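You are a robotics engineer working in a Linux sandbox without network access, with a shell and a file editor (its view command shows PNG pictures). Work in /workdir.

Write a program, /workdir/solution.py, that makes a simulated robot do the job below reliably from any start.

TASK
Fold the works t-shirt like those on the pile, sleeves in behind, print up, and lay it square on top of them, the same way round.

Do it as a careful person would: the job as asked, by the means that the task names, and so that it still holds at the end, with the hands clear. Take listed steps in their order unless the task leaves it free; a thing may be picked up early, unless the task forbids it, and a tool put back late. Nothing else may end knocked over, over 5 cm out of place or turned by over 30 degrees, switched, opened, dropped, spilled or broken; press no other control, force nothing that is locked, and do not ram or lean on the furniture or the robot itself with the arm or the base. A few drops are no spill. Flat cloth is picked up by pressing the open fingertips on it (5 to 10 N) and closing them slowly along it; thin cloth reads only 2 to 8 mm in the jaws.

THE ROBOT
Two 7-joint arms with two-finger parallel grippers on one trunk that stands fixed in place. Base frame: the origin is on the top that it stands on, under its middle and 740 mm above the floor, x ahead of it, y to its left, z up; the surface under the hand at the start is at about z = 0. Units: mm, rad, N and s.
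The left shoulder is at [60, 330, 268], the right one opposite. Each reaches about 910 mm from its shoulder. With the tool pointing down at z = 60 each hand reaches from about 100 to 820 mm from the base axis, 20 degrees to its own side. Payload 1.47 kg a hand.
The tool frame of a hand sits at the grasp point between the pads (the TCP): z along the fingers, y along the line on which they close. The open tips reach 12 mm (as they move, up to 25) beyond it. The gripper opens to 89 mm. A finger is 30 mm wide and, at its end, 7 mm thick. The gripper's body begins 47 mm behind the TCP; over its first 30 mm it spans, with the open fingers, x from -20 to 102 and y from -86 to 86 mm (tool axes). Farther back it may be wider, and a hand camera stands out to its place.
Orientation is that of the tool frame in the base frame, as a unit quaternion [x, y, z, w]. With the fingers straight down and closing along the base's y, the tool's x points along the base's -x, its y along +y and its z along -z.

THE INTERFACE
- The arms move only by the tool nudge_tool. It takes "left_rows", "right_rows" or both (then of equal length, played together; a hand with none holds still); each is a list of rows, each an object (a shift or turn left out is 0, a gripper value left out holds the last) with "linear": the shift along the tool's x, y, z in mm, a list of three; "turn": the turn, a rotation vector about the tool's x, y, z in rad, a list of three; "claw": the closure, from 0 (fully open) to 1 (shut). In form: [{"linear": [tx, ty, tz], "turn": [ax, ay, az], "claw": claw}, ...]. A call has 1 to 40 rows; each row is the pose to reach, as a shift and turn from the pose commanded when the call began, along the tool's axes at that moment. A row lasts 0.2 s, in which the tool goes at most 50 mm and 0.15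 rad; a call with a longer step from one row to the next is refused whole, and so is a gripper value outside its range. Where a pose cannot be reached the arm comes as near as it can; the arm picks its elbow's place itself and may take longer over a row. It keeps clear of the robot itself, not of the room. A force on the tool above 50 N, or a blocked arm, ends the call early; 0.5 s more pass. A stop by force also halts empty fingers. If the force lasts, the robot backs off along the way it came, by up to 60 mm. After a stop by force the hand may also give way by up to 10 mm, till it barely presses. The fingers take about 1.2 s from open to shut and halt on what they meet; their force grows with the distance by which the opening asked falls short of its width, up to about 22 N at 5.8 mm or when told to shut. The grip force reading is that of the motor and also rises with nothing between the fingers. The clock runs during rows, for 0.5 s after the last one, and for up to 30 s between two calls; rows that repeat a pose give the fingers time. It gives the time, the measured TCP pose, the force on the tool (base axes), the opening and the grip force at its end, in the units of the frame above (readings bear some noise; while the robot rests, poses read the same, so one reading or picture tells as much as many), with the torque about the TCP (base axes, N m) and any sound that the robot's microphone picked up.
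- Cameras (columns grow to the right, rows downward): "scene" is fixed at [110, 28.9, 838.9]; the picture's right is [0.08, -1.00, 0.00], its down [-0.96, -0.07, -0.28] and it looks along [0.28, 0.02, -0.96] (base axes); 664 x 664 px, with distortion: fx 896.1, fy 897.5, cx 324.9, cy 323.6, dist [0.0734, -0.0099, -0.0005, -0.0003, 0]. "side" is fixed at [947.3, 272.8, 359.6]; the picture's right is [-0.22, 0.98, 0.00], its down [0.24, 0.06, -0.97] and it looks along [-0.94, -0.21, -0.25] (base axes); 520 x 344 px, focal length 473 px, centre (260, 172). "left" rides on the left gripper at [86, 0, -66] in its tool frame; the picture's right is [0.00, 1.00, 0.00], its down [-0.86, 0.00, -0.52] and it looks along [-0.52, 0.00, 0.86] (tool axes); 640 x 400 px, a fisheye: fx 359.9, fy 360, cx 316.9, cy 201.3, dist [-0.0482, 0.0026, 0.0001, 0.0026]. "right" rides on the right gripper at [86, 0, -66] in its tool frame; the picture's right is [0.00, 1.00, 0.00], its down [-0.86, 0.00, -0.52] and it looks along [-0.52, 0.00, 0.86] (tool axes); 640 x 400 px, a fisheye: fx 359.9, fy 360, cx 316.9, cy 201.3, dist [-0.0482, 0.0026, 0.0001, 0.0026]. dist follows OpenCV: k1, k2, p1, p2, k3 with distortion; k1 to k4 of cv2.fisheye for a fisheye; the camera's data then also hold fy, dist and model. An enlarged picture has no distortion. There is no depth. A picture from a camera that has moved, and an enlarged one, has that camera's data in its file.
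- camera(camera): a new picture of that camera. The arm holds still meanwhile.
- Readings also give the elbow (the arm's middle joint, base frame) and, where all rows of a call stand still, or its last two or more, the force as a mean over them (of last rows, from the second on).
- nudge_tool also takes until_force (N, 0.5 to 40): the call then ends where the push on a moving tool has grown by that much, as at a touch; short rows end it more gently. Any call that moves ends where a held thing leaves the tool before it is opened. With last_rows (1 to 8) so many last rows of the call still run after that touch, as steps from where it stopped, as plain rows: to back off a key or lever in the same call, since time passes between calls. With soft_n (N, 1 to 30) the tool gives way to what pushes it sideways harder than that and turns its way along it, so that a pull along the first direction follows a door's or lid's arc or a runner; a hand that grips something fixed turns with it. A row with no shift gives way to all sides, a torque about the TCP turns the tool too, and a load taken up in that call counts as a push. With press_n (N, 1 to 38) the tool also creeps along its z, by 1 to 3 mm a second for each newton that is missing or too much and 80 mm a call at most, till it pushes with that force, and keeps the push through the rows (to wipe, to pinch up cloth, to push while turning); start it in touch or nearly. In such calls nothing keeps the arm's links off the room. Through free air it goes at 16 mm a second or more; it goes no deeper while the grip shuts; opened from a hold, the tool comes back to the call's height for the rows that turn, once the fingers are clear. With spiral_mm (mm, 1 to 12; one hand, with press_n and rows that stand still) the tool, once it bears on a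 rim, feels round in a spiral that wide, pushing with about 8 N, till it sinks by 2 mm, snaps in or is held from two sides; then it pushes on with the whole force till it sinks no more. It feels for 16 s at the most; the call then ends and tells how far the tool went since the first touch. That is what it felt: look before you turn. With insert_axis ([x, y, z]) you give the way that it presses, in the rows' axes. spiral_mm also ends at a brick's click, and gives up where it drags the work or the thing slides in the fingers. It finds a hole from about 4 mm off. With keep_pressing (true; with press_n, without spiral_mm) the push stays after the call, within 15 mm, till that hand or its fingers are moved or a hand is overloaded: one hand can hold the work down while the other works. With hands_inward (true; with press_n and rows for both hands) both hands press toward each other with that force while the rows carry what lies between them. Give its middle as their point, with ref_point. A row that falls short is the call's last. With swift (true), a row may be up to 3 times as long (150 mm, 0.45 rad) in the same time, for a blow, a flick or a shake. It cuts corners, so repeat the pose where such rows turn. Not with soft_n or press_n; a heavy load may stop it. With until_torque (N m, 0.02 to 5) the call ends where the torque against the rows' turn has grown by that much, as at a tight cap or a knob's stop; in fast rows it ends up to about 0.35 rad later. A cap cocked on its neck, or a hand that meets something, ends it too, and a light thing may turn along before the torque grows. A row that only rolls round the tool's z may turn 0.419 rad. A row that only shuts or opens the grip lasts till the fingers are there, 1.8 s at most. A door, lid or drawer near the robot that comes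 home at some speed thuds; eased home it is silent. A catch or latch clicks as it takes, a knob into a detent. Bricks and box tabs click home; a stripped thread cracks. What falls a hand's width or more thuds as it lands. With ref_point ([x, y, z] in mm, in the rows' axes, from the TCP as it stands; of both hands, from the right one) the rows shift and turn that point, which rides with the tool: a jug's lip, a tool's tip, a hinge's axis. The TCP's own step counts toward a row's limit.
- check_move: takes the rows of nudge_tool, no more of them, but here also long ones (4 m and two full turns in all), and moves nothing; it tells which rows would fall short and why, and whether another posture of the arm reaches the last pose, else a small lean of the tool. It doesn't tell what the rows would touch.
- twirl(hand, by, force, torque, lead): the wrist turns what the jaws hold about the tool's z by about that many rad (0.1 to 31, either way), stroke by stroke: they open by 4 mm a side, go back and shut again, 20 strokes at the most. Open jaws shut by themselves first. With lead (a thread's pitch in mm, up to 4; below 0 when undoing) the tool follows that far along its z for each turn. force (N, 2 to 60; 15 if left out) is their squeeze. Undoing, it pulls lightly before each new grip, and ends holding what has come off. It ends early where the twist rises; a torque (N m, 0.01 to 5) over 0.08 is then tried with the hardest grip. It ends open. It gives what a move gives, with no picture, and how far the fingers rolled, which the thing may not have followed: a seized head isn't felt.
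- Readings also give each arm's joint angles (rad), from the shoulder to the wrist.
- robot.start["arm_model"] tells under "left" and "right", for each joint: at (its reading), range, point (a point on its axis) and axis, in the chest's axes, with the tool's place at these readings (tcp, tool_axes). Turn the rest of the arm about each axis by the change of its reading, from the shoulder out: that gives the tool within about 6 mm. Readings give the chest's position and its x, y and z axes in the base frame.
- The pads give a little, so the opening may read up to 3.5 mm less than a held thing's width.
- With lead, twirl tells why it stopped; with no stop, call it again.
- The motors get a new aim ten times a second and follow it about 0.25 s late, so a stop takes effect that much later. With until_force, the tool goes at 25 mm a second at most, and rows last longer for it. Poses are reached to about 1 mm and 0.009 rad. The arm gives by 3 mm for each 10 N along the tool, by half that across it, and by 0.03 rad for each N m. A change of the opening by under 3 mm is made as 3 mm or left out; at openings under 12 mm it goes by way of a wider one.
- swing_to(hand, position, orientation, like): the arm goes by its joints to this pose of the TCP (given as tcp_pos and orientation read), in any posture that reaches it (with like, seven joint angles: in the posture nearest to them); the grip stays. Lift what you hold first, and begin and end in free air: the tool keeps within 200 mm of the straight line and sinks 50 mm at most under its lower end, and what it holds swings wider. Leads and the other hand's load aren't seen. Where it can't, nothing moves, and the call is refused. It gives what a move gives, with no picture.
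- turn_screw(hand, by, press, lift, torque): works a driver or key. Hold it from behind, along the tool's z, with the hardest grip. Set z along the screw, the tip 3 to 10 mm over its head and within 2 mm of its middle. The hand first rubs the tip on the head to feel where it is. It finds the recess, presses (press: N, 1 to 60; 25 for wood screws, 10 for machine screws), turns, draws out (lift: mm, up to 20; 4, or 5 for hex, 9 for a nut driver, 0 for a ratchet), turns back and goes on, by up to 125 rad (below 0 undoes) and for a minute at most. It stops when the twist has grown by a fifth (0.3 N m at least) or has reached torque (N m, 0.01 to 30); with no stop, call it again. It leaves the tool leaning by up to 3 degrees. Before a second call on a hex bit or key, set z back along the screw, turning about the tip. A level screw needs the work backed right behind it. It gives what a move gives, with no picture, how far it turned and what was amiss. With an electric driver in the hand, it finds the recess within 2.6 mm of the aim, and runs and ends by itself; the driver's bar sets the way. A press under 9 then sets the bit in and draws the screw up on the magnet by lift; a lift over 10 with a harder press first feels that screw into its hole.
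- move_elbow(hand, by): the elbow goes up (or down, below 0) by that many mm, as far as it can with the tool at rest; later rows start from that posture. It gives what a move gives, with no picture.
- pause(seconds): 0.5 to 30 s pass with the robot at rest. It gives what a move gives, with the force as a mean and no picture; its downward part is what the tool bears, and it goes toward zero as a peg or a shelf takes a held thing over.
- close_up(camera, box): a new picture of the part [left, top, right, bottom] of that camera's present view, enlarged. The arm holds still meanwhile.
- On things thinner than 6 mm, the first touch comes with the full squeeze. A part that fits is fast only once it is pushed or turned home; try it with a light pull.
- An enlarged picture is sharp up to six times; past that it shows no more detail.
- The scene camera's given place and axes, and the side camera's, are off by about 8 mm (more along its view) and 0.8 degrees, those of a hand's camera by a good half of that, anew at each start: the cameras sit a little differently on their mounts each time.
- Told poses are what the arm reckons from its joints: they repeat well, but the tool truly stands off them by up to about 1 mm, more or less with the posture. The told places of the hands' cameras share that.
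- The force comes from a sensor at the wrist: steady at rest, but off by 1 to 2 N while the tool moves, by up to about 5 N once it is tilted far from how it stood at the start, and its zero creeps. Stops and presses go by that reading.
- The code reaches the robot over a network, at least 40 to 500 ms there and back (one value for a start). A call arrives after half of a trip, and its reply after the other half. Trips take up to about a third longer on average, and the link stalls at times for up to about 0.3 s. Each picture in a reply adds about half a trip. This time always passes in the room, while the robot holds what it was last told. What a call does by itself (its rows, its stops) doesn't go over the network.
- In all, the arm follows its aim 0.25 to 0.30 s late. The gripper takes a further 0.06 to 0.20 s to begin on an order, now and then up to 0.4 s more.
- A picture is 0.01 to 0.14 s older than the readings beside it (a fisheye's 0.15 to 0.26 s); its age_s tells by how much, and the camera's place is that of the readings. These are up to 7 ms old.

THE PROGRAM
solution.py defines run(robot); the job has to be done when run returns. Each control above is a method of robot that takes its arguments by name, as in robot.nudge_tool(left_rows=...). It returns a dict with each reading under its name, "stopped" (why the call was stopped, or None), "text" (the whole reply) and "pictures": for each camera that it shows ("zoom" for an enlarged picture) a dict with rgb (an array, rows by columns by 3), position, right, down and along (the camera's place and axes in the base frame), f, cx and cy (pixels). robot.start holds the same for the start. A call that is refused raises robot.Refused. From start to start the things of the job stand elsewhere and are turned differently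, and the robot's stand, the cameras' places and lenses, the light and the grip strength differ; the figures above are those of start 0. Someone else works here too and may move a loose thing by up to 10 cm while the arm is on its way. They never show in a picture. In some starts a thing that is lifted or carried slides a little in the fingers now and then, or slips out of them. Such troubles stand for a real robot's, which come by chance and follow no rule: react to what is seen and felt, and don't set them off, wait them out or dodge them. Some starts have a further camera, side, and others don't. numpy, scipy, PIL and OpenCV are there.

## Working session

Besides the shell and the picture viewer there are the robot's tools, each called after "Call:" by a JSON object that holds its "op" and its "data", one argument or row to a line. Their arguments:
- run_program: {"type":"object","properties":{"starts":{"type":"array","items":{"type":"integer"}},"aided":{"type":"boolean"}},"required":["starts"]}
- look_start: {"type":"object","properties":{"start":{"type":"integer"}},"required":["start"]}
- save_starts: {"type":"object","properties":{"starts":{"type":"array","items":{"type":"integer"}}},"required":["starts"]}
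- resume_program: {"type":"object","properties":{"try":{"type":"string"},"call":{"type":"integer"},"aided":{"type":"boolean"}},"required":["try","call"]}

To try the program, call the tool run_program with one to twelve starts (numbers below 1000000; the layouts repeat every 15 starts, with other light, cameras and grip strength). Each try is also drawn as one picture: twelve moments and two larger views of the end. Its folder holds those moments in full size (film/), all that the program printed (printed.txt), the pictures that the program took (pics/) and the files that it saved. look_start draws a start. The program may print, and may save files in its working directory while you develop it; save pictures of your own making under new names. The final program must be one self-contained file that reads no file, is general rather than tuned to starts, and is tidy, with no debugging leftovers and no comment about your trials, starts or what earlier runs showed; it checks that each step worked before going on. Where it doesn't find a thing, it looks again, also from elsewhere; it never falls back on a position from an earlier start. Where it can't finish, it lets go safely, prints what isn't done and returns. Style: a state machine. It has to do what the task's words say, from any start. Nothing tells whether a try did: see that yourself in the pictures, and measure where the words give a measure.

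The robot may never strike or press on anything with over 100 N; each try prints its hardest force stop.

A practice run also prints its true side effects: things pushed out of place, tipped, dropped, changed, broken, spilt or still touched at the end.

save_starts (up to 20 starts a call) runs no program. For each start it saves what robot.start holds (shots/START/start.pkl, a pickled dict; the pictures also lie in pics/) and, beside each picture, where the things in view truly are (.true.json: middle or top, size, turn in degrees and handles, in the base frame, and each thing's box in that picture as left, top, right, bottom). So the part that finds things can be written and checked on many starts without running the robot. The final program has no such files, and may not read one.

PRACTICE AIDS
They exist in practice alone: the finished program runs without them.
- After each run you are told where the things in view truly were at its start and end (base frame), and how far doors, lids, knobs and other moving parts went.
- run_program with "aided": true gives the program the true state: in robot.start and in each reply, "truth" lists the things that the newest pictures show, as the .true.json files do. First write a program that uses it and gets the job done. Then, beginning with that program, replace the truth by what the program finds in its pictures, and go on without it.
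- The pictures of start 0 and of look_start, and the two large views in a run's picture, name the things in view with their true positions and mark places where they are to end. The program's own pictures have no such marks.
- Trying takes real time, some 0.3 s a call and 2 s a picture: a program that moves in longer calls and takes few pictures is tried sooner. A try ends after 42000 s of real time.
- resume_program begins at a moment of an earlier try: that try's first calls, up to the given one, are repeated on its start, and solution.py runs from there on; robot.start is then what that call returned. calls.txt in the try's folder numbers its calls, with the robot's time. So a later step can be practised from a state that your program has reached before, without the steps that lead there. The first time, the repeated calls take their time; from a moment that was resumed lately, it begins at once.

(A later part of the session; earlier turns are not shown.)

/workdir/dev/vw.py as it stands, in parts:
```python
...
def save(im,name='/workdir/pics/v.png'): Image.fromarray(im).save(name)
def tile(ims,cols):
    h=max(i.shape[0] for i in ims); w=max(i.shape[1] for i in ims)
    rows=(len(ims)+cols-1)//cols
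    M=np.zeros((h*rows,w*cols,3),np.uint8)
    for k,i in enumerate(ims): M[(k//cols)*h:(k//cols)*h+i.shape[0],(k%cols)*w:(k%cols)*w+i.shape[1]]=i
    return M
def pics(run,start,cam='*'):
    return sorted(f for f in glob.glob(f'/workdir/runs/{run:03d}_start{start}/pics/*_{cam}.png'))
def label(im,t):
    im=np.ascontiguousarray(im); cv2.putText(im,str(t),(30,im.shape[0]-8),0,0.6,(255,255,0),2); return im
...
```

View /workdir/pics/v1.png

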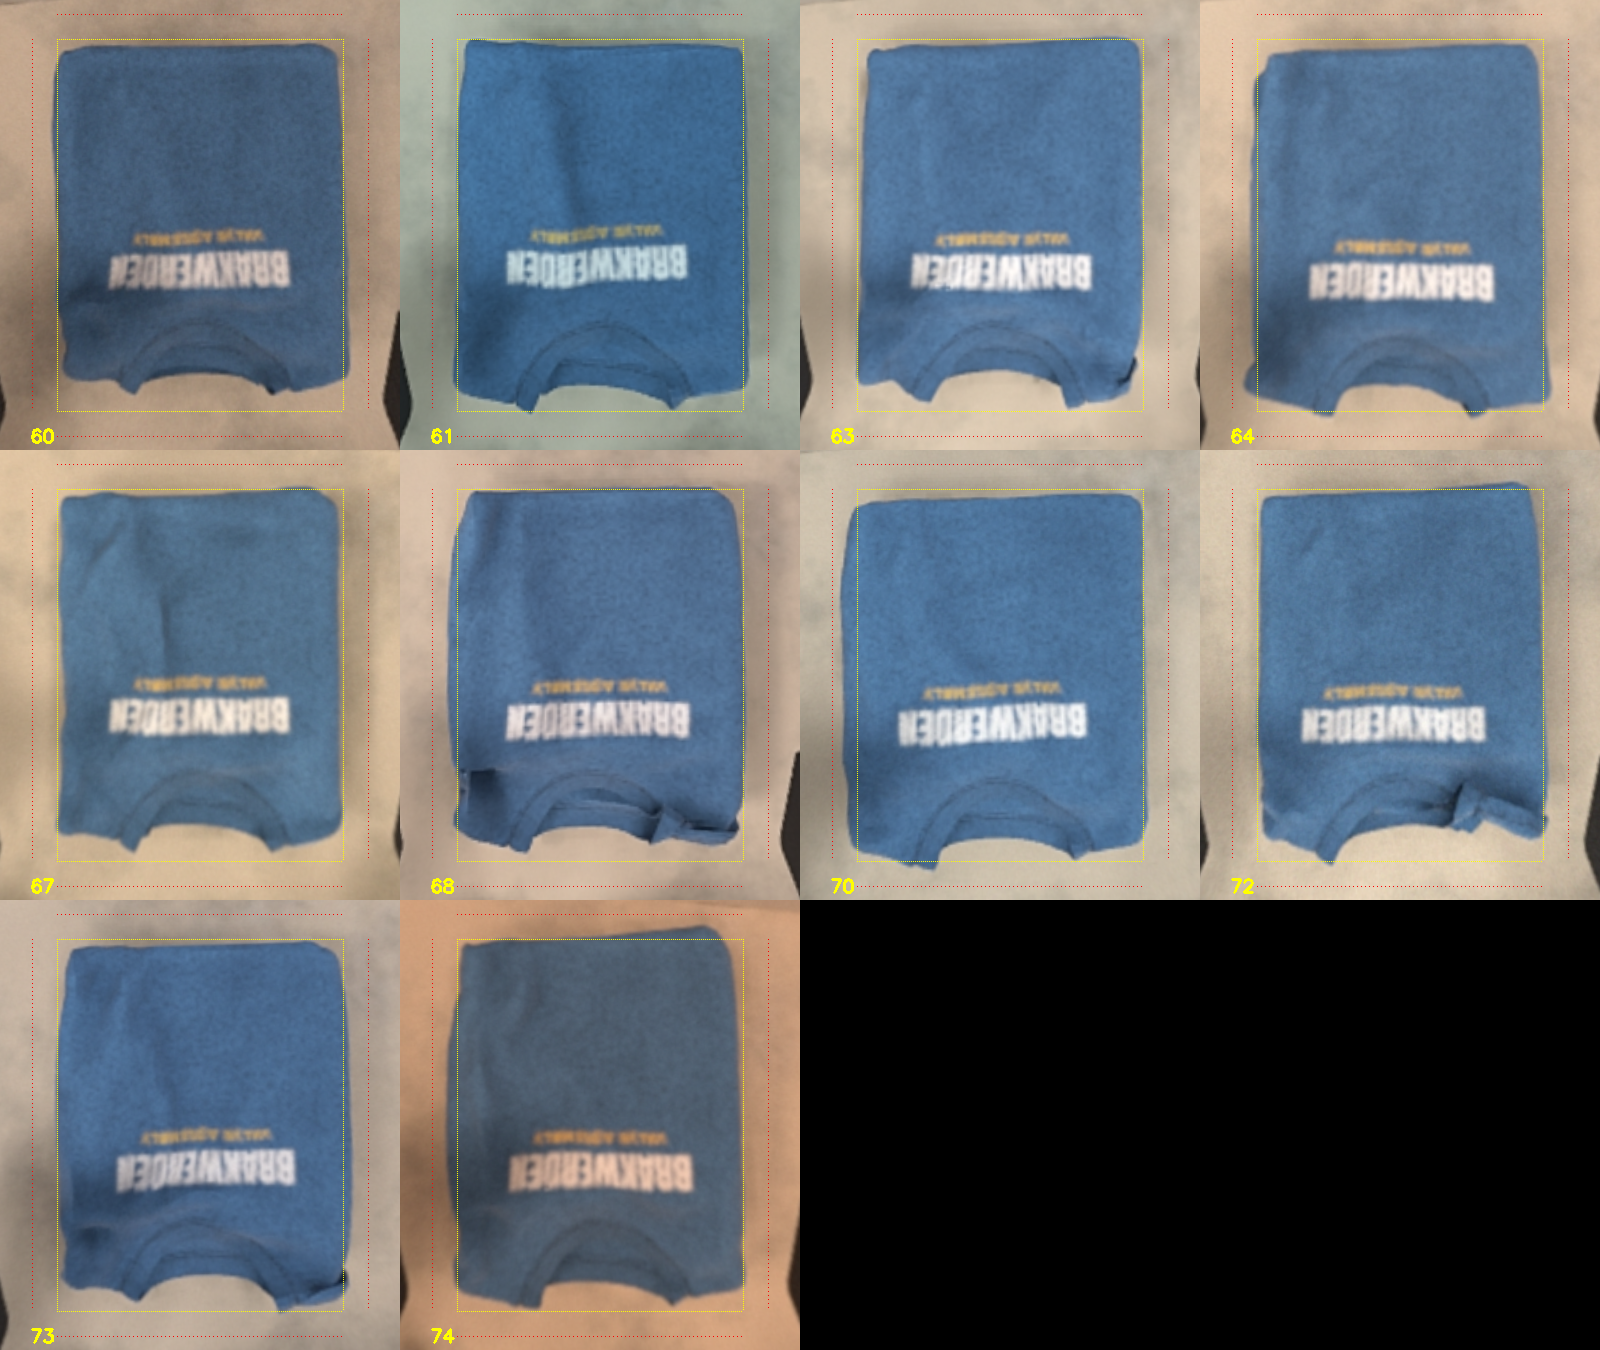

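View /workdir/pics/v2.png

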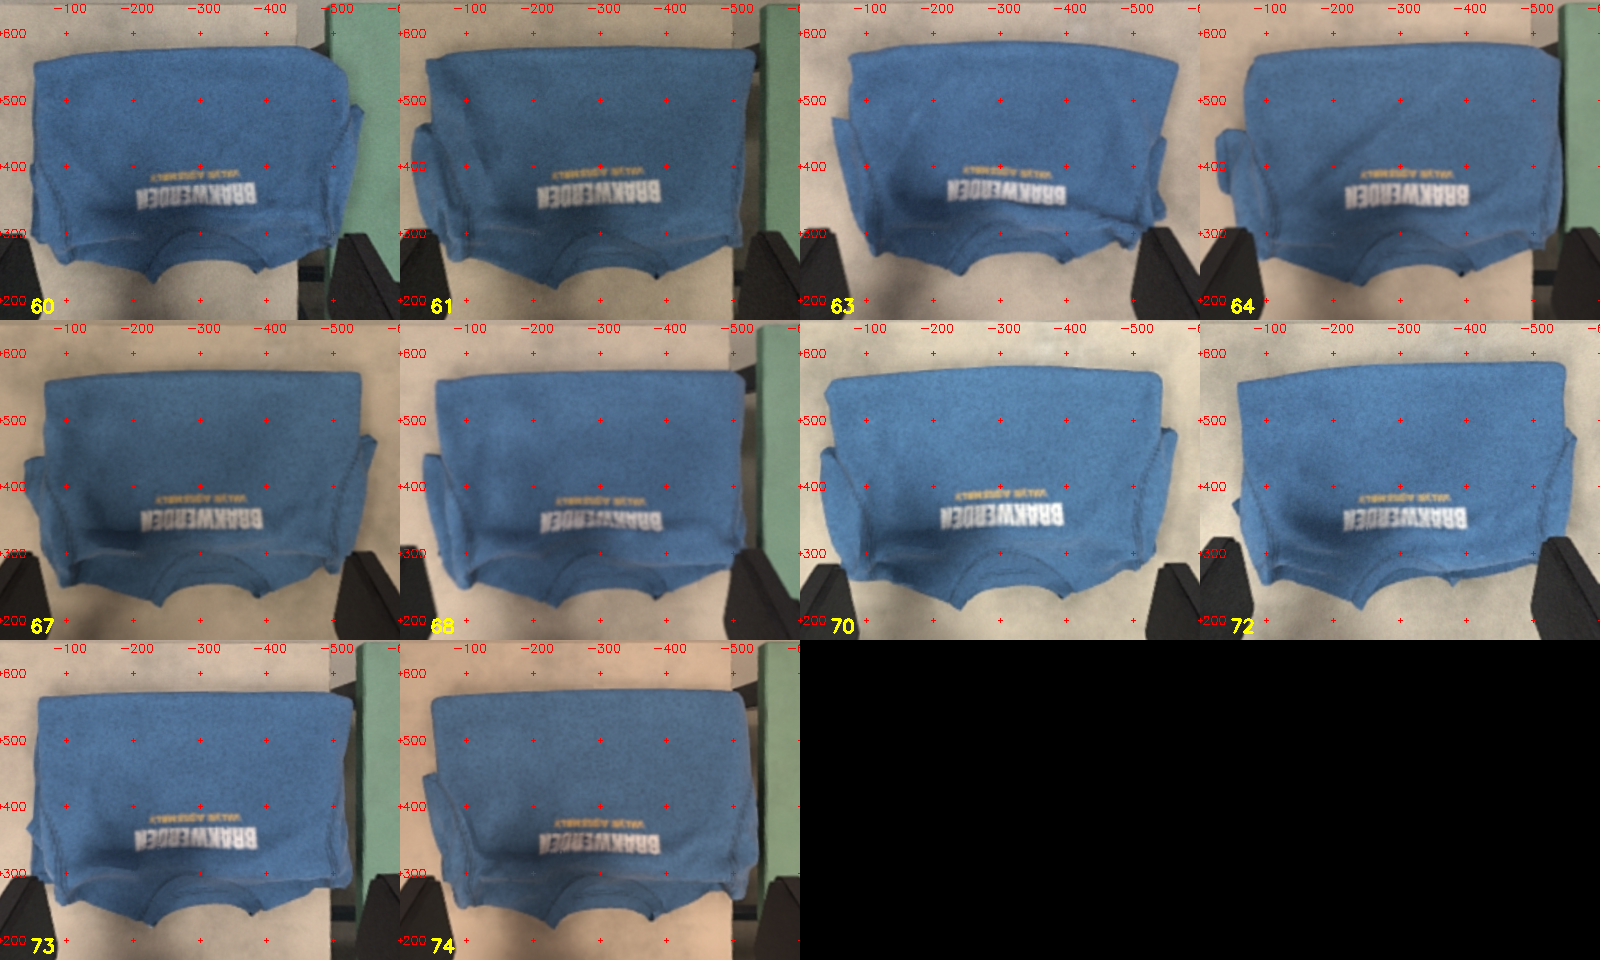

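```bash
cd /workdir && cat > /tmp/b.py <<'E'
from vw import *
ims=[]
for s in (60,61,63,64,67,68,70,72,73,74):
    f=pics(23,s,'side')
    print(s,[os.path.basename(x) for x in f])
    if len(f)>2:
        im=np.array(Image.open(f[2]).convert('RGB')); ims.append(label(cv2.resize(im[90:344,60:460],None,fx=2,fy=2,interpolation=cv2.INTER_CUBIC),s))
save(tile(ims,2))
E
dev/py /tmp/b.py; dev/py collar.py >/tmp/o.txt; cat /tmp/o.txt; cp pics/v.png pics/v1.png; dev/py /tmp/b.py >/dev/null; ls runs/023_start60 runs/023_start60/film
```

```text
60 ['000_side.png', '067_side.png', '079_side.png', '088_side.png']
61 ['000_side.png', '071_side.png', '083_side.png', '092_side.png']
63 ['000_side.png', '030_side.png', '099_side.png', '111_side.png', '121_side.png']
64 ['000_side.png', '066_side.png', '078_side.png', '088_side.png']
67 ['000_side.png', '067_side.png', '078_side.png', '088_side.png']
68 ['000_side.png', '066_side.png', '078_side.png', '087_side.png']
70 ['000_side.png', '068_side.png', '080_side.png', '089_side.png']
72 ['000_side.png', '069_side.png', '082_side.png', '092_side.png']
73 ['000_side.png', '065_side.png', '077_side.png', '086_side.png']
74 ['000_side.png', '069_side.png', '081_side.png', '090_side.png']
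53 [33, 7, 29, 4, 16, 24] 75 
32 [20, -1, 24, 5, 19, 28] 104 FLIP
46 [28, 4, 30, 9, 23, 36] 80 
30 [37, 11, 38, 10, 21, 30] 127 pleat
34 [36, 10, 33, 10, 19, 27] 95 
35 [33, 9, 33, 10, 23, 35] 98 
33 [27, 3, 28, 11, 28, 42] 122 
44 [34, 12, 39, 12, 21, 30] 87 
47 [31, 6, 34, 12, 21, 29] 75 pleat
52 [27, 2, 30, 12, 25, 40] 75 
61 [32, 5, 32, 13, 22, 32] 85 
45 [37, 6, 30, 14, 24, 35] 84 
59 [42, 14, 42, 16, 23, 32] 91 bulge
70 [34, 4, 33, 16, 22, 32] 80 
50 [45, 11, 43, 17, 24, 33] 86 pleat
58 [33, 6, 37, 17, 26, 34] 75 
41 [29, 4, 36, 18, 24, 32] 88 
42 [32, 12, 37, 18, 27, 37] 99 
38 [35, 13, 41, 19, 26, 37] 112 FLIP
37 [34, 10, 41, 21, 27, 40] 116 pleat
60 [42, 13, 44, 22, 27, 35] 83 
64 [29, 8, 37, 22, 29, 42] 89 
49 [41, 12, 40, 24, 34, 46] 94 
67 [37, 14, 45, 24, 33, 46] 78 
39 [41, 14, 39, 25, 37, 49] 116 
68 [37, 14, 41, 27, 37, 49] 88 FLIP
73 [36, 11, 40, 28, 34, 45] 75 pleat
74 [45, 16, 46, 29, 42, 56] 92 
57 [39, 14, 47, 34, 41, 50] 99 ridge
55 [47, 7, 40, 37, 44, 55] 90 FLIP
63 [36, 14, 49, 40, 49, 61] 76 pleat
72 [38, 5, 49, 41, 51, 57] 92 FLIP
runs/023_start60:
calls.txt
film
film.png
log.txt
pics
printed.txt
solution.py

runs/023_start60/film:
00_0s.png
01_14s.png
02_30s.png
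03_36s.png
04_56s.png
05_69s.png
06_82s.png
07_94s.png
08_106s.png
09_112s.png
10_126s.png
11_144s.png
```

View /workdir/pics/v.png

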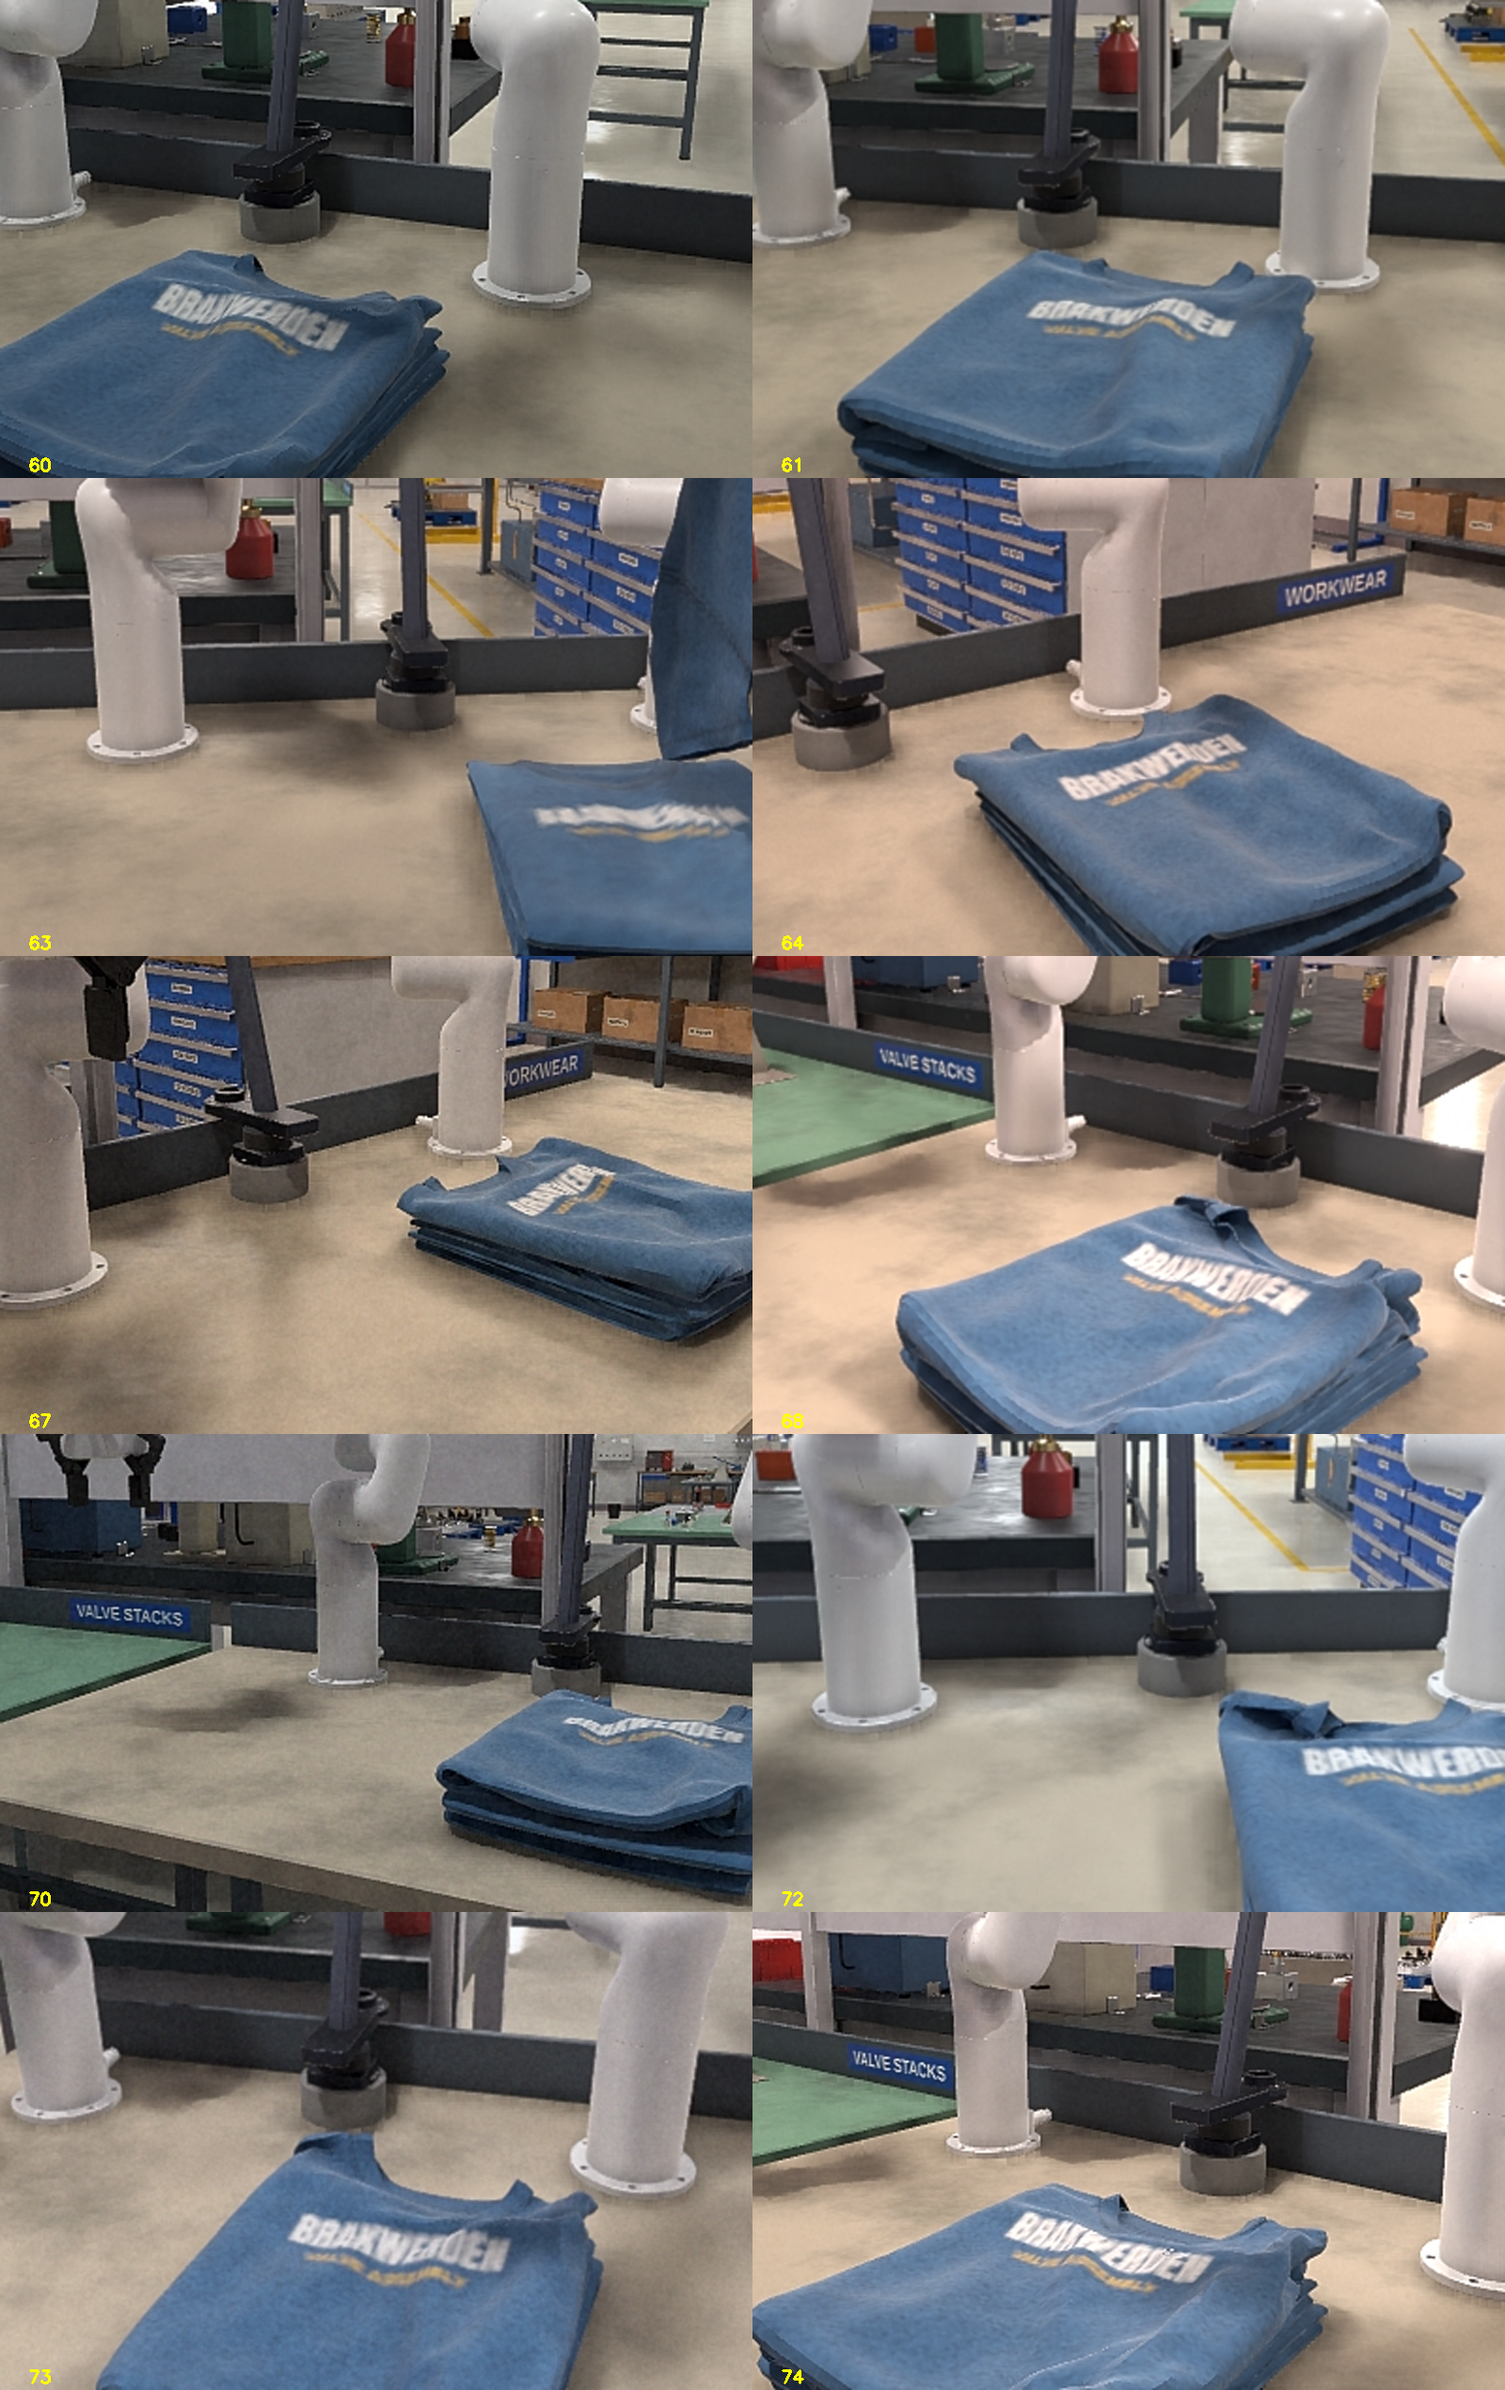

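```bash
cd /workdir && for s in 022_start48 023_start62 023_start63; do echo == $s; sed -n '/take_shoulders/,/SETBACK/p' runs/$s/log.txt | head -40 | cut -c1-260; done; cat runs/023_start62/printed.txt
```

```text
== 022_start48
== take_shoulders
grips 7 [112, 12] [150, -316]
#13 swing 25/90 |[280,14,210,187,-22,-2] F[0.3,-0.1,0.1] w88.7 e[79,309,564] |[380,-220,430,-180,14,0] F[0.2,0.1,0.0] w88.7 e[-55,-379,538]   
#14 swing 27/94 |[280,14,210,187,-22,-3] F[0.3,-0.2,0.2] w88.7 e[79,310,564] |[279,-314,210,-174,-34,-4] F[-0.5,0.0,0.3] w88.7 e[21,-333,563]   
#15 nudge 29/99 |[132,15,117,187,-22,-3] F[0.8,0.0,-0.3] w49.9 e[41,335,565] |[173,-313,118,-173,-34,-4] F[0.0,0.0,0.2] w49.9 e[-52,-341,544]   
   displaced 0 0
   displaced 128 76
   depth 12
   depth 10
#21 nudge 32/113 |[129,14,73,186,-22,-2] F[0.0,0.2,-0.5] w49.9 e[63,305,565] |[167,-315,74,-174,-35,-4] F[-0.2,0.0,0.3] w49.9 e[-12,-336,557]   
#22 nudge 33/154 |[130,13,36,187,-22,-3] F[0.4,0.2,0.2] w49.9 e[85,275,559] |[166,-315,35,-174,-35,-4] F[0.0,0.1,0.5] w49.9 e[43,-330,565]   
#23 nudge 40/738 |[127,12,30,186,-21,-3] F[1.4,0.3,7.2] w5.9 e[87,271,559] |[163,-315,31,-174,-35,-4] F[0.0,0.3,8.4] w4.7 e[44,-330,565]   
== fold_across
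#24 nudge 40/815 |[141,13,63,186,-21,-3] F[0.5,0.3,0.4] w5.6 e[72,294,563] |[168,-315,42,-174,-35,-4] F[-0.1,0.0,0.0] w4.7 e[32,-331,564] ["right row 1 (row 1: the arm would meet the robot's body; short by 23.0 mm and 0.0 rad)"]  
#25 nudge 46/1106 |[258,-100,666,180,-12,-40] F[0.4,-0.2,-0.7] w5.3 e[100,288,560] |[253,-477,661,-180,-5,-19] F[0.3,0.0,-0.5] w4.3 e[63,-335,566]   
   tension 0 0.1 378
#26 nudge 47/1153 |[259,-92,666,180,-12,-40] F[0.4,-0.7,-0.8] w5.3 e[95,293,561] |[253,-485,661,-180,-5,-19] F[0.2,0.7,-0.5] w4.3 e[63,-336,566]   
   tension 16 0.7 393
#27 nudge 48/1202 |[259,-85,666,180,-12,-40] F[0.4,-1.8,-0.9] w5.3 e[91,298,562] |[252,-493,662,-180,-4,-19] F[0.0,1.7,-0.5] w4.3 e[65,-337,566]   
   tension 31 1.7 408
#28 nudge 49/1249 |[259,-81,666,180,-12,-40] F[0.2,-2.8,-0.4] w5.3 e[89,300,563] |[252,-497,661,-180,-4,-19] F[0.1,2.4,-0.5] w4.3 e[65,-338,566]   
   tension 40 2.6 416
#29 nudge 50/1295 |[259,-78,666,180,-12,-40] F[0.3,-2.6,-0.3] w5.3 e[88,301,563] |[252,-500,661,-180,-5,-19] F[0.1,1.9,-0.6] w4.3 e[65,-338,566]   
   tension 46 2.2 422
#30 nudge 52/1359 |[259,-73,666,180,-12,-40] F[0.4,-0.4,0.2] w0.0 e[85,304,564] |[253,-503,661,-180,-5,-19] F[0.2,-0.5,-1.1] w4.3 e[65,-339,566]  stopped in row 1 (left hand): the held thing left the tool; the commanded pose is now the measured one 
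SETBACK a move ended early (stopped in row 1 (left hand): the held thing left the tool; the commanded pose is now the measured one)
== 023_start62
== take_shoulders
grips -3 [156, 219] [141, -108]
#13 swing 28/106 |[279,218,210,177,-22,1] F[0.2,0.4,-1.0] w88.9 e[-28,309,552] |[380,-221,430,-180,14,0] F[-0.2,0.1,0.0] w88.9 e[-55,-378,538]   
#14 swing 29/111 |[280,218,210,178,-22,1] F[0.1,0.2,-0.9] w88.9 e[-28,309,552] |[279,-109,210,-183,-22,1] F[0.0,0.2,0.1] w88.9 e[22,-324,563]   
#15 move_ 30/113 |[280,218,210,178,-22,1] F[0.2,0.2,-0.8] w88.9 e[-28,309,552] |[280,-109,210,-183,-22,1] F[0.0,0.1,0.0] w88.9 e[21,-324,563] ['left  row 1']  
#16 nudge 32/118 |[176,219,117,177,-24,3] F[0.5,0.0,-0.8] w49.9 e[-90,325,525] |[161,-108,118,-183,-22,1] F[-0.1,-0.1,-0.4] w49.9 e[-35,-350,550]   
#17 move_ 33/120 |[176,219,118,177,-24,3] F[0.3,0.0,-1.0] w49.9 e[-81,341,530] |[161,-108,118,-183,-22,1] F[-0.2,-0.1,-0.4] w49.9 e[-35,-350,550] ['left  row 1']  
   displaced 16 0
   displaced 22 2
   depth 12
   depth 6
#22 nudge 34/131 |[172,218,73,177,-22,1] F[0.3,0.0,-0.8] w49.9 e[-65,340,538] |[152,-109,73,-183,-22,1] F[0.3,0.0,0.1] w49.9 e[-5,-334,559]   
#23 nudge 36/160 |[173,218,35,177,-22,1] F[0.2,-0.1,-0.5] w49.9 e[-13,326,557] |[151,-108,34,-183,-22,1] F[-0.2,0.1,0.0] w49.9 e[40,-310,564]   
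#24 nudge 42/598 |[172,217,32,177,-22,1] F[0.7,-1.0,6.0] w6.4 e[-11,326,557] |[149,-107,30,-183,-22,1] F[0.1,-0.5,6.1] w4.0 e[42,-309,564]   
== fold_across
#25 nudge 47/898 |[257,-101,663,180,-12,-40] F[0.4,-0.6,0.0] w5.5 e[99,290,560] |[255,-480,656,-180,-5,-19] F[0.0,0.5,-0.4] w4.0 e[57,-337,566]   
   tension 0 0.5 379
#26 nudge 48/936 |[258,-95,663,180,-12,-40] F[0.6,-1.4,-0.5] w5.5 e[93,293,562] |[255,-486,656,-180,-5,-19] F[0.2,1.1,-0.6] w4.0 e[57,-338,566]   
   tension 12 1.2 391
#27 nudge 48/978 |[258,-91,662,180,-12,-40] F[0.5,-1.5,-0.1] w5.9 e[90,295,562] |[255,-488,656,-180,-5,-19] F[0.0,1.3,-0.8] w4.0 e[57,-338,566]   
   tension 20 1.4 398
#28 nudge 49/1024 |[258,-87,663,181,-12,-40] F[0.8,-1.2,-0.3] w5.5 e[88,296,562] |[254,-493,656,-180,-5,-19] F[0.0,0.9,-0.9] w4.0 e[57,-339,566]   
   tension 27 1.0 405
#29 nudge 50/1077 |[258,-83,662,180,-12,-40] F[0.3,-0.2,0.4] w0.0 e[83,299,563] |[255,-497,656,-180,-5,-20] F[-0.2,-0.4,-1.2] w4.0 e[57,-339,566]  stopped in row 1 (left hand): the held thing left the tool; the commanded pose is now the measured one 
SETBACK a move ended early (stopped in row 1 (left hand): the held thing left the tool; the commanded pose is now the measured one)
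== 023_start63
== take_shoulders
grips 7 [112, 12] [150, -316]
#13 swing 28/94 |[279,14,210,186,-22,-2] F[0.6,-0.1,0.5] w88.7 e[79,310,564] |[380,-220,430,-180,14,0] F[0.0,-0.2,0.1] w88.7 e[-54,-378,539]   
#14 swing 30/102 |[280,14,210,186,-22,-2] F[-0.3,-0.3,0.3] w88.7 e[79,310,564] |[280,-314,211,-174,-34,-4] F[-0.4,-0.4,-0.5] w88.7 e[22,-333,563]   
#15 nudge 32/106 |[132,14,118,187,-22,-2] F[0.1,-0.3,-0.1] w62.1 e[42,335,565] |[173,-314,118,-173,-34,-5] F[-0.4,-0.5,-0.9] w62.1 e[-52,-341,543]   
   displaced 2 0
   displaced 58 61
   depth 12
   depth 6
#20 nudge 36/123 |[129,13,73,187,-22,-3] F[0.0,-0.5,0.0] w62.1 e[63,305,565] |[162,-315,73,-174,-35,-4] F[-0.2,-0.3,-0.8] w62.1 e[-29,-222,531]   
#21 nudge 37/162 |[129,14,35,187,-22,-3] F[-0.3,-0.1,0.4] w62.1 e[85,274,559] |[163,-316,35,-174,-35,-4] F[-0.4,-0.2,-0.8] w62.1 e[27,-248,552]   
#22 nudge 40/367 |[127,12,30,187,-22,-3] F[0.2,-0.9,7.1] w4.8 e[86,271,559] |[159,-316,31,-173,-35,-4] F[-0.2,-1.4,7.4] w4.8 e[26,-249,552]   
== fold_across
#23 nudge 41/422 |[127,12,31,187,-22,-3] F[0.1,-0.4,1.6] w4.8 e[86,271,559] |[159,-316,31,-173,-35,-4] F[-0.3,-0.2,2.0] w4.8 e[26,-249,552]  stopped in row 1 (right hand): the arm was blocked (arm near the robot's body); the commanded pose is now the measured 
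SETBACK a move ended early (stopped in row 1 (right hand): the arm was blocked (arm near the robot's body); the commanded pose is now the measured one)
== take_shoulders
grips 13 [93, 6] [168, -326]
#42 swing 77/836 |[281,11,211,193,-21,-5] F[0.0,-0.3,0.2] w88.4 e[77,315,565] |[380,-221,430,-180,14,0] F[0.0,-0.4,0.2] w88.7 e[-53,-378,539]   
#43 swing 80/844 |[281,11,210,193,-21,-5] F[0.0,-0.3,0.0] w88.4 e[77,314,565] |[280,-321,210,-167,-29,-6] F[-0.4,-0.5,-0.5] w88.7 e[-2,-349,559]   
#44 nudge 81/851 |[113,11,118,193,-21,-5] F[0.2,-0.6,0.2] w61.5 e[36,348,564] |[190,-320,118,-167,-30,-6] F[-0.3,-0.3,-0.6] w61.5 e[-53,-359,542]   
   displaced 0 0
   displaced 14 214
   depth 12
   depth 6
#49 nudge 84/863 |[109,10,73,193,-21,-5] F[0.4,-0.5,0.3] w61.5 e[56,315,565] |[180,-323,73,-167,-31,-7] F[-0.7,-0.5,-0.8] w61.5 e[-15,-350,555]   
#50 nudge 86/922 |[108,8,35,193,-22,-5] F[0.3,-0.2,0.3] w61.5 e[77,278,561] |[180,-323,35,-167,-31,-7] F[-0.6,-0.7,-0.7] w61.5 e[37,-340,565]   
#51 nudge 90/1132 |[106,5,30,193,-21,-5] F[0.8,-1.3,7.3] w4.4 e[79,273,560] |[177,-323,31,-167,-31,-7] F[-1.2,-1.0,7.8] w5.3 e[39,-339,565]   
== fold_across
#52 nudge 95/1388 |[256,-101,662,180,-12,-40] F[0.1,-2.2,-0.8] w4.4 e[97,289,561] |[251,-479,658,-180,-5,-19] F[-0.5,0.7,-0.8] w4.8 e[54,-338,566]   
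   tension 0 1.4 377
#53 nudge 96/1425 |[256,-98,663,180,-12,-40] F[-0.1,-2.5,-0.8] w4.4 e[96,291,561] |[253,-481,657,-180,-5,-19] F[-0.4,1.5,-0.6] w4.8 e[54,-339,566]   
   tension 5 2.0 383
   truth [[366,-546,100],[329,-102,63],[258,-146,530],[248,-509,553]] [238,-314,616] 680 [[254,-536,484],[366,-546,100],[340,-111,65],[234,-68,471]]
#54 nudge 102/1712 |[308,-113,88,180,-22,0] F[0.5,-1.8,-0.2] w4.4 e[161,184,507] |[315,-488,84,-180,-22,0] F[0.0,0.7,-0.8] w4.8 e[93,-352,563]   
#55 nudge 104/1810 |[277,-112,34,180,-22,0] F[0.3,-2.1,0.4] w4.4 e[162,171,498] |[289,-487,34,-180,-22,0] F[0.4,0.9,1.1] w4.8 e[116,-355,559]   
#56 nudge 107/1918 |[297,-112,101,180,-22,0] F[0.2,-0.8,0.1] w44.4 e[156,192,514] |[309,-488,100,-180,-22,0] F[-0.2,-0.6,-0.8] w44.9 e[77,-351,565]   
#57 nudge 110/1923 |[381,150,261,180,0,0] F[0.0,-0.7,0.1] w88.7 e[28,382,559] |[400,-450,260,-180,0,0] F[-0.3,-0.3,-0.4] w88.7 e[-9,-344,557]   
== measure_half
#58 swing 112/1930 |[381,149,261,180,0,0] F[0.2,-0.7,-0.1] w88.7 e[28,382,559] |[451,-301,429,-180,22,0] F[0.4,-0.3,0.0] w88.7 e[-50,-341,544]   
   truth [[331,-549,4],[319,-87,1],[379,-110,22],[336,-496,7]] [267,-315,4] 61 [[323,-543,15],[555,-562,10],[559,-76,25],[275,-110,17]]
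In fold_across: a move ended early (stopped in row 1 (left hand): the held thing left the tool; the commanded pose is now the measured one).
In survey: a move was refused (it found no way there; nothing moved).
In survey: a move was refused (it found no way there; nothing moved).
In survey: a move was refused (it found no way there; nothing moved).
Not done: the shirt is not folded and on the pile
```

```bash
cd /workdir && for r in 018 019 020 022 023; do for d in runs/${r}_start*; do echo -n "$d: "; sed -n '/== fold_across/,/== measure_half/p' $d/log.txt | grep '^#' | head -9 | sed -E 's/.*w([0-9.]+) e.*w([0-9.]+) e.*/\1,\2/' | tr '\n' ' '; grep -B1 -m1 '== fold_across' $d/log.txt | head -1 | sed -E 's/.*w([0-9.]+) e.*w([0-9.]+) e.*/ pinch \1,\2/'; done; done
```

```text
runs/018_start0: 3.9,5.1 3.9,5.1 3.9,5.1 3.9,5.1 3.9,5.1 3.9,5.1 3.9,5.1 3.9,5.1 44.5,45.2  pinch 3.9,5.1
runs/018_start1: 6.0,4.8 6.0,4.8 6.0,4.8 6.0,4.8 6.0,4.8 6.0,4.8 6.0,4.8 6.0,4.8 4.8,4.8  pinch 6.4,5.2
runs/018_start10: 3.7,5.6 3.7,5.6 3.7,5.6 3.7,5.6 3.7,5.6 3.7,5.6 44.3,44.3 88.3,88.7  pinch 4.0,5.9
runs/018_start12: 4.7,4.3 4.7,4.3 4.7,4.3 4.7,4.3 4.7,4.3 4.7,4.3 4.7,4.3 4.7,4.3 4.7,4.3  pinch 4.7,5.9
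runs/018_start13: 3.7,4.8 3.7,4.8 3.7,4.8 3.7,4.8 3.7,4.8 3.7,4.8 3.7,4.8 44.8,44.8 88.4,88.8  pinch 4.1,5.9
runs/018_start14: 4.0,3.6 4.0,3.6 4.0,3.6 4.0,3.6 4.0,4.0 4.0,4.0 4.0,4.0 3.6,3.6 44.6,45.4  pinch 4.0,4.0
runs/018_start2: 3.6,6.1 3.6,6.1 3.6,6.1 3.6,6.1 3.6,6.1 3.6,6.1 3.6,6.1 3.2,6.1 45.4,44.6  pinch 3.6,6.5
runs/018_start3: 3.3,4.3 3.3,4.3 3.3,4.3 3.3,4.3 3.3,4.3 3.3,4.3 3.3,4.3 44.9,44.6 88.4,88.4  pinch 3.3,5.0
runs/018_start5: 4.3,6.8 4.3,6.8 4.3,6.8 4.3,6.8 4.3,6.8 4.3,6.8 4.3,6.8 4.3,6.5 4.0,6.1  pinch 4.3,7.6
runs/018_start6: 3.1,4.4 3.1,4.4 3.1,4.4 3.1,4.4 3.1,4.4 3.1,4.4 3.1,4.4 3.1,4.4 45.1,44.3  pinch 3.1,4.8
runs/018_start7: 3.5,5.1 3.5,5.1 3.5,5.1 3.5,5.1 3.5,5.1 3.5,5.1 3.5,5.1 45.1,45.1 88.3,89.0  pinch 3.5,6.1
runs/018_start9: 3.8,5.1 3.8,5.1 3.8,5.1 3.8,5.1 3.8,5.1 3.8,4.8 44.5,44.8 89.0,89.0  pinch 4.5,5.8
runs/019_start15: runs/019_start16: 4.4,4.0 4.4,4.0 4.4,4.0 4.4,4.4 4.4,4.4 4.4,3.6 4.4,3.6 4.4,3.6 44.3,44.3  pinch 6.3,4.4
runs/019_start17: 3.7,4.3 3.7,4.3 3.7,4.3 3.7,4.3 3.7,4.3 3.7,4.3 45.6,45.3 88.7,88.7  pinch 3.7,4.3
runs/019_start18: 4.3,3.6 4.3,3.6 4.3,3.6 4.3,3.6 4.3,3.6 4.0,3.6 45.1,44.9 88.8,88.8  pinch 5.2,3.6
runs/019_start20: 4.0,3.6 4.0,3.6 4.0,3.6 4.0,3.6 4.0,3.6 4.0,3.6 4.0,3.6 44.8,44.8 88.8,88.8  pinch 4.4,4.0
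runs/019_start21: 3.1,3.7 3.1,3.7 3.1,3.7 3.1,3.7 3.1,3.7 3.1,3.7 3.1,3.7 3.1,3.7 45.0,45.0  pinch 3.1,4.0
runs/019_start22: 5.1,4.1 5.1,4.1 5.1,4.1 5.1,4.1 4.8,4.1 5.1,4.1 5.1,4.1 5.1,4.1 4.8,4.1  pinch 5.4,4.4
runs/019_start23: 3.1,4.8 3.1,4.8 3.1,4.8 3.1,4.8 3.1,5.2 3.1,4.8 3.1,4.8 44.7,44.7 88.4,88.4  pinch 3.1,5.2
runs/019_start24: 3.2,3.2 3.2,3.2 3.2,3.2 3.2,3.2 3.2,3.2 3.6,3.2 4.0,3.2 4.0,3.2 44.4,44.8  pinch 3.6,3.6
runs/019_start25: 4.8,4.0 4.8,4.0 4.8,4.0 4.8,4.0 4.8,4.0 4.8,4.0 4.8,4.0 4.8,4.0 44.7,45.1  pinch 4.8,4.0
runs/019_start28: 4.0,4.4 4.0,4.4 4.0,4.4 4.0,4.4 4.0,4.4 4.0,4.4 3.5,4.4 3.5,4.4 45.1,44.4  pinch 4.4,4.4
runs/019_start29: 3.7,3.7 3.7,3.7 3.7,3.7 3.7,3.7 3.7,3.7 3.7,3.7 3.7,3.7 3.7,3.7 3.7,3.7  pinch 3.7,3.7
runs/020_start30: 3.6,4.0 3.6,4.0 3.6,4.0 3.6,4.0 3.6,4.0 3.6,4.0 3.6,4.0 3.6,4.0 45.2,44.8  pinch 3.6,4.0
runs/020_start31: runs/020_start32: 4.0,4.5 4.0,4.5 4.0,4.5 4.0,4.5 4.0,4.5 4.0,4.5 4.0,4.5 4.5,4.5 45.2,44.5  pinch 4.5,4.5
runs/020_start33: 4.1,4.3 4.1,4.3 4.3,4.3 4.3,4.3 4.3,4.3 4.3,4.3 4.3,4.3 44.4,44.4 88.8,88.8  pinch 4.3,4.8
runs/020_start34: 3.7,4.1 3.7,4.1 3.7,4.1 3.7,4.1 3.7,4.1 3.7,4.1 3.7,4.1 3.7,4.1 44.8,44.8  pinch 3.7,4.1
runs/020_start35: 3.6,4.5 3.6,4.5 3.6,4.5 3.6,4.5 3.6,4.5 3.6,3.6 3.6,3.6 3.6,3.6 44.7,45.3  pinch 3.6,4.5
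runs/020_start37: 3.5,4.5 3.5,4.5 3.5,4.5 3.5,4.5 3.5,4.5 3.5,4.5 3.5,4.5 3.5,4.5 44.8,44.5  pinch 3.5,4.5
runs/020_start38: 4.0,4.4 4.0,4.4 4.0,4.4 4.0,4.4 4.0,4.4 4.0,4.4 4.0,4.4 4.0,4.4 45.1,45.1  pinch 4.0,4.4
runs/020_start39: 4.0,4.4 4.0,4.4 4.0,4.4 4.0,4.4 4.0,4.4 4.0,4.4 4.0,4.4 44.5,44.5 88.8,88.4  pinch 4.0,6.4
runs/020_start41: 2.7,5.1 2.7,5.1 2.7,5.1 2.7,5.1 2.7,5.1 2.7,5.1 2.7,5.1 2.7,5.1 45.2,45.2  pinch 2.7,6.5
runs/020_start42: 4.4,3.6 4.4,3.6 4.4,3.6 4.4,3.6 4.4,3.6 4.4,3.6 4.4,3.6 4.4,3.6 4.4,3.6  pinch 4.8,3.6
runs/020_start44: 3.1,4.1 3.1,4.1 3.1,4.1 3.1,4.1 3.7,4.4 3.7,4.4 3.7,4.4 3.1,4.4 3.1,4.4  pinch 3.7,4.4
runs/022_start45: 4.0,4.0 4.0,4.0 4.0,4.0 4.0,4.0 4.0,4.0 44.8,45.2 88.7,88.3  pinch 4.4,4.0
runs/022_start46: 3.2,3.6 3.2,3.6 3.6,3.6 3.6,3.6 3.2,3.6 3.2,3.6 45.2,44.8 88.8,88.8  pinch 3.6,3.6
runs/022_start47: 4.4,4.8 4.4,4.8 4.8,4.8 4.8,4.8 4.8,4.8 4.8,4.8 4.8,4.8 44.8,44.8 88.3,88.3  pinch 4.8,4.8
runs/022_start48: 5.6,4.7 5.3,4.3 5.3,4.3 5.3,4.3 5.3,4.3 5.3,4.3 0.0,4.3 0.0,4.3 45.3,44.3  pinch 5.9,4.7
runs/022_start49: 4.0,4.0 4.0,4.0 4.0,4.0 4.0,4.0 3.6,4.0 3.6,4.0 44.8,44.4 88.8,88.4  pinch 4.0,4.0
runs/022_start50: 4.0,4.0 4.0,4.0 4.0,4.0 4.0,4.0 4.0,4.0 4.0,4.0 44.9,45.1 88.8,88.8  pinch 4.0,4.0
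runs/022_start52: 4.8,4.1 4.8,4.1 4.8,4.1 4.8,4.1 4.8,4.1 5.3,4.1 5.3,4.1 45.2,44.9 88.7,88.7  pinch 5.3,4.1
runs/022_start53: 4.8,4.8 4.8,4.8 4.8,5.3 4.8,5.3 4.5,5.3 4.5,5.3 4.8,5.3 4.8,5.3 44.8,45.1  pinch 5.3,5.3
runs/022_start55: 4.4,5.2 4.4,5.2 4.4,5.2 4.4,5.2 4.4,5.2 44.4,45.2 88.8,88.8  pinch 4.8,6.0
runs/022_start57: 4.0,4.0 4.0,4.0 4.0,4.0 4.0,4.0 4.0,4.0 4.0,4.0 45.4,44.3 88.9,88.9  pinch 4.0,4.0
runs/022_start58: 3.8,4.5 3.8,4.5 3.8,4.8 3.8,4.8 3.8,4.5 3.8,4.5 45.1,44.5 89.0,89.0  pinch 3.8,4.8
runs/022_start59: 4.0,4.0 4.0,4.0 4.0,4.0 4.0,4.0 3.6,4.0 3.6,4.0 45.2,45.2 88.7,88.3  pinch 4.0,4.0
runs/023_start60: 4.0,4.0 4.0,4.0 4.0,4.0 4.0,4.0 4.0,4.0 4.0,4.0 44.5,45.2 88.4,88.7  pinch 4.0,4.0
runs/023_start61: 4.0,4.0 4.0,4.0 4.0,4.0 4.0,4.0 4.0,4.0 4.0,4.0 4.0,4.0 4.0,4.0 44.6,45.4  pinch 4.0,4.0
runs/023_start62: 5.5,4.0 5.5,4.0 5.9,4.0 5.5,4.0 0.0,4.0 0.0,4.0 45.1,44.9 88.9,44.9 88.9,88.9  pinch 6.4,4.0
runs/023_start63: 4.8,4.8 4.8,4.8 44.9,44.9 88.4,44.9 88.4,88.7 88.4,88.7 88.4,88.7 88.4,88.7 88.4,88.7  pinch 4.8,4.8
runs/023_start64: 4.0,4.3 4.0,4.3 4.0,4.3 4.0,4.3 4.0,4.3 4.0,4.3 4.0,4.3 44.8,44.5 88.4,88.4  pinch 4.0,4.3
runs/023_start65: runs/023_start67: 4.0,4.5 4.0,4.5 4.0,4.5 4.0,4.5 4.0,4.5 4.0,4.5 45.2,44.5 88.5,88.5  pinch 4.0,4.5
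runs/023_start68: 4.6,4.2 4.6,4.2 4.6,4.2 4.6,4.2 4.6,4.2 4.6,4.2 44.5,44.8 88.5,88.9  pinch 4.6,4.2
runs/023_start70: 4.1,3.5 4.1,3.5 4.1,3.5 4.1,3.5 4.1,3.5 4.1,3.5 44.7,44.7 88.7,88.7  pinch 4.9,3.5
runs/023_start72: 4.2,3.4 4.2,3.4 4.2,3.4 4.2,3.4 4.2,3.4 4.2,3.4 4.2,3.4 44.5,44.8 88.9,88.9  pinch 4.2,4.2
runs/023_start73: 4.3,4.0 4.3,4.3 4.3,4.3 4.3,4.3 4.3,4.3 4.3,4.3 44.6,44.9 88.4,88.8  pinch 5.0,4.3
runs/023_start74: 5.1,5.1 5.1,5.1 5.1,5.1 5.1,5.1 5.1,5.1 45.2,45.2 88.7,88.3  pinch 6.1,5.1
```

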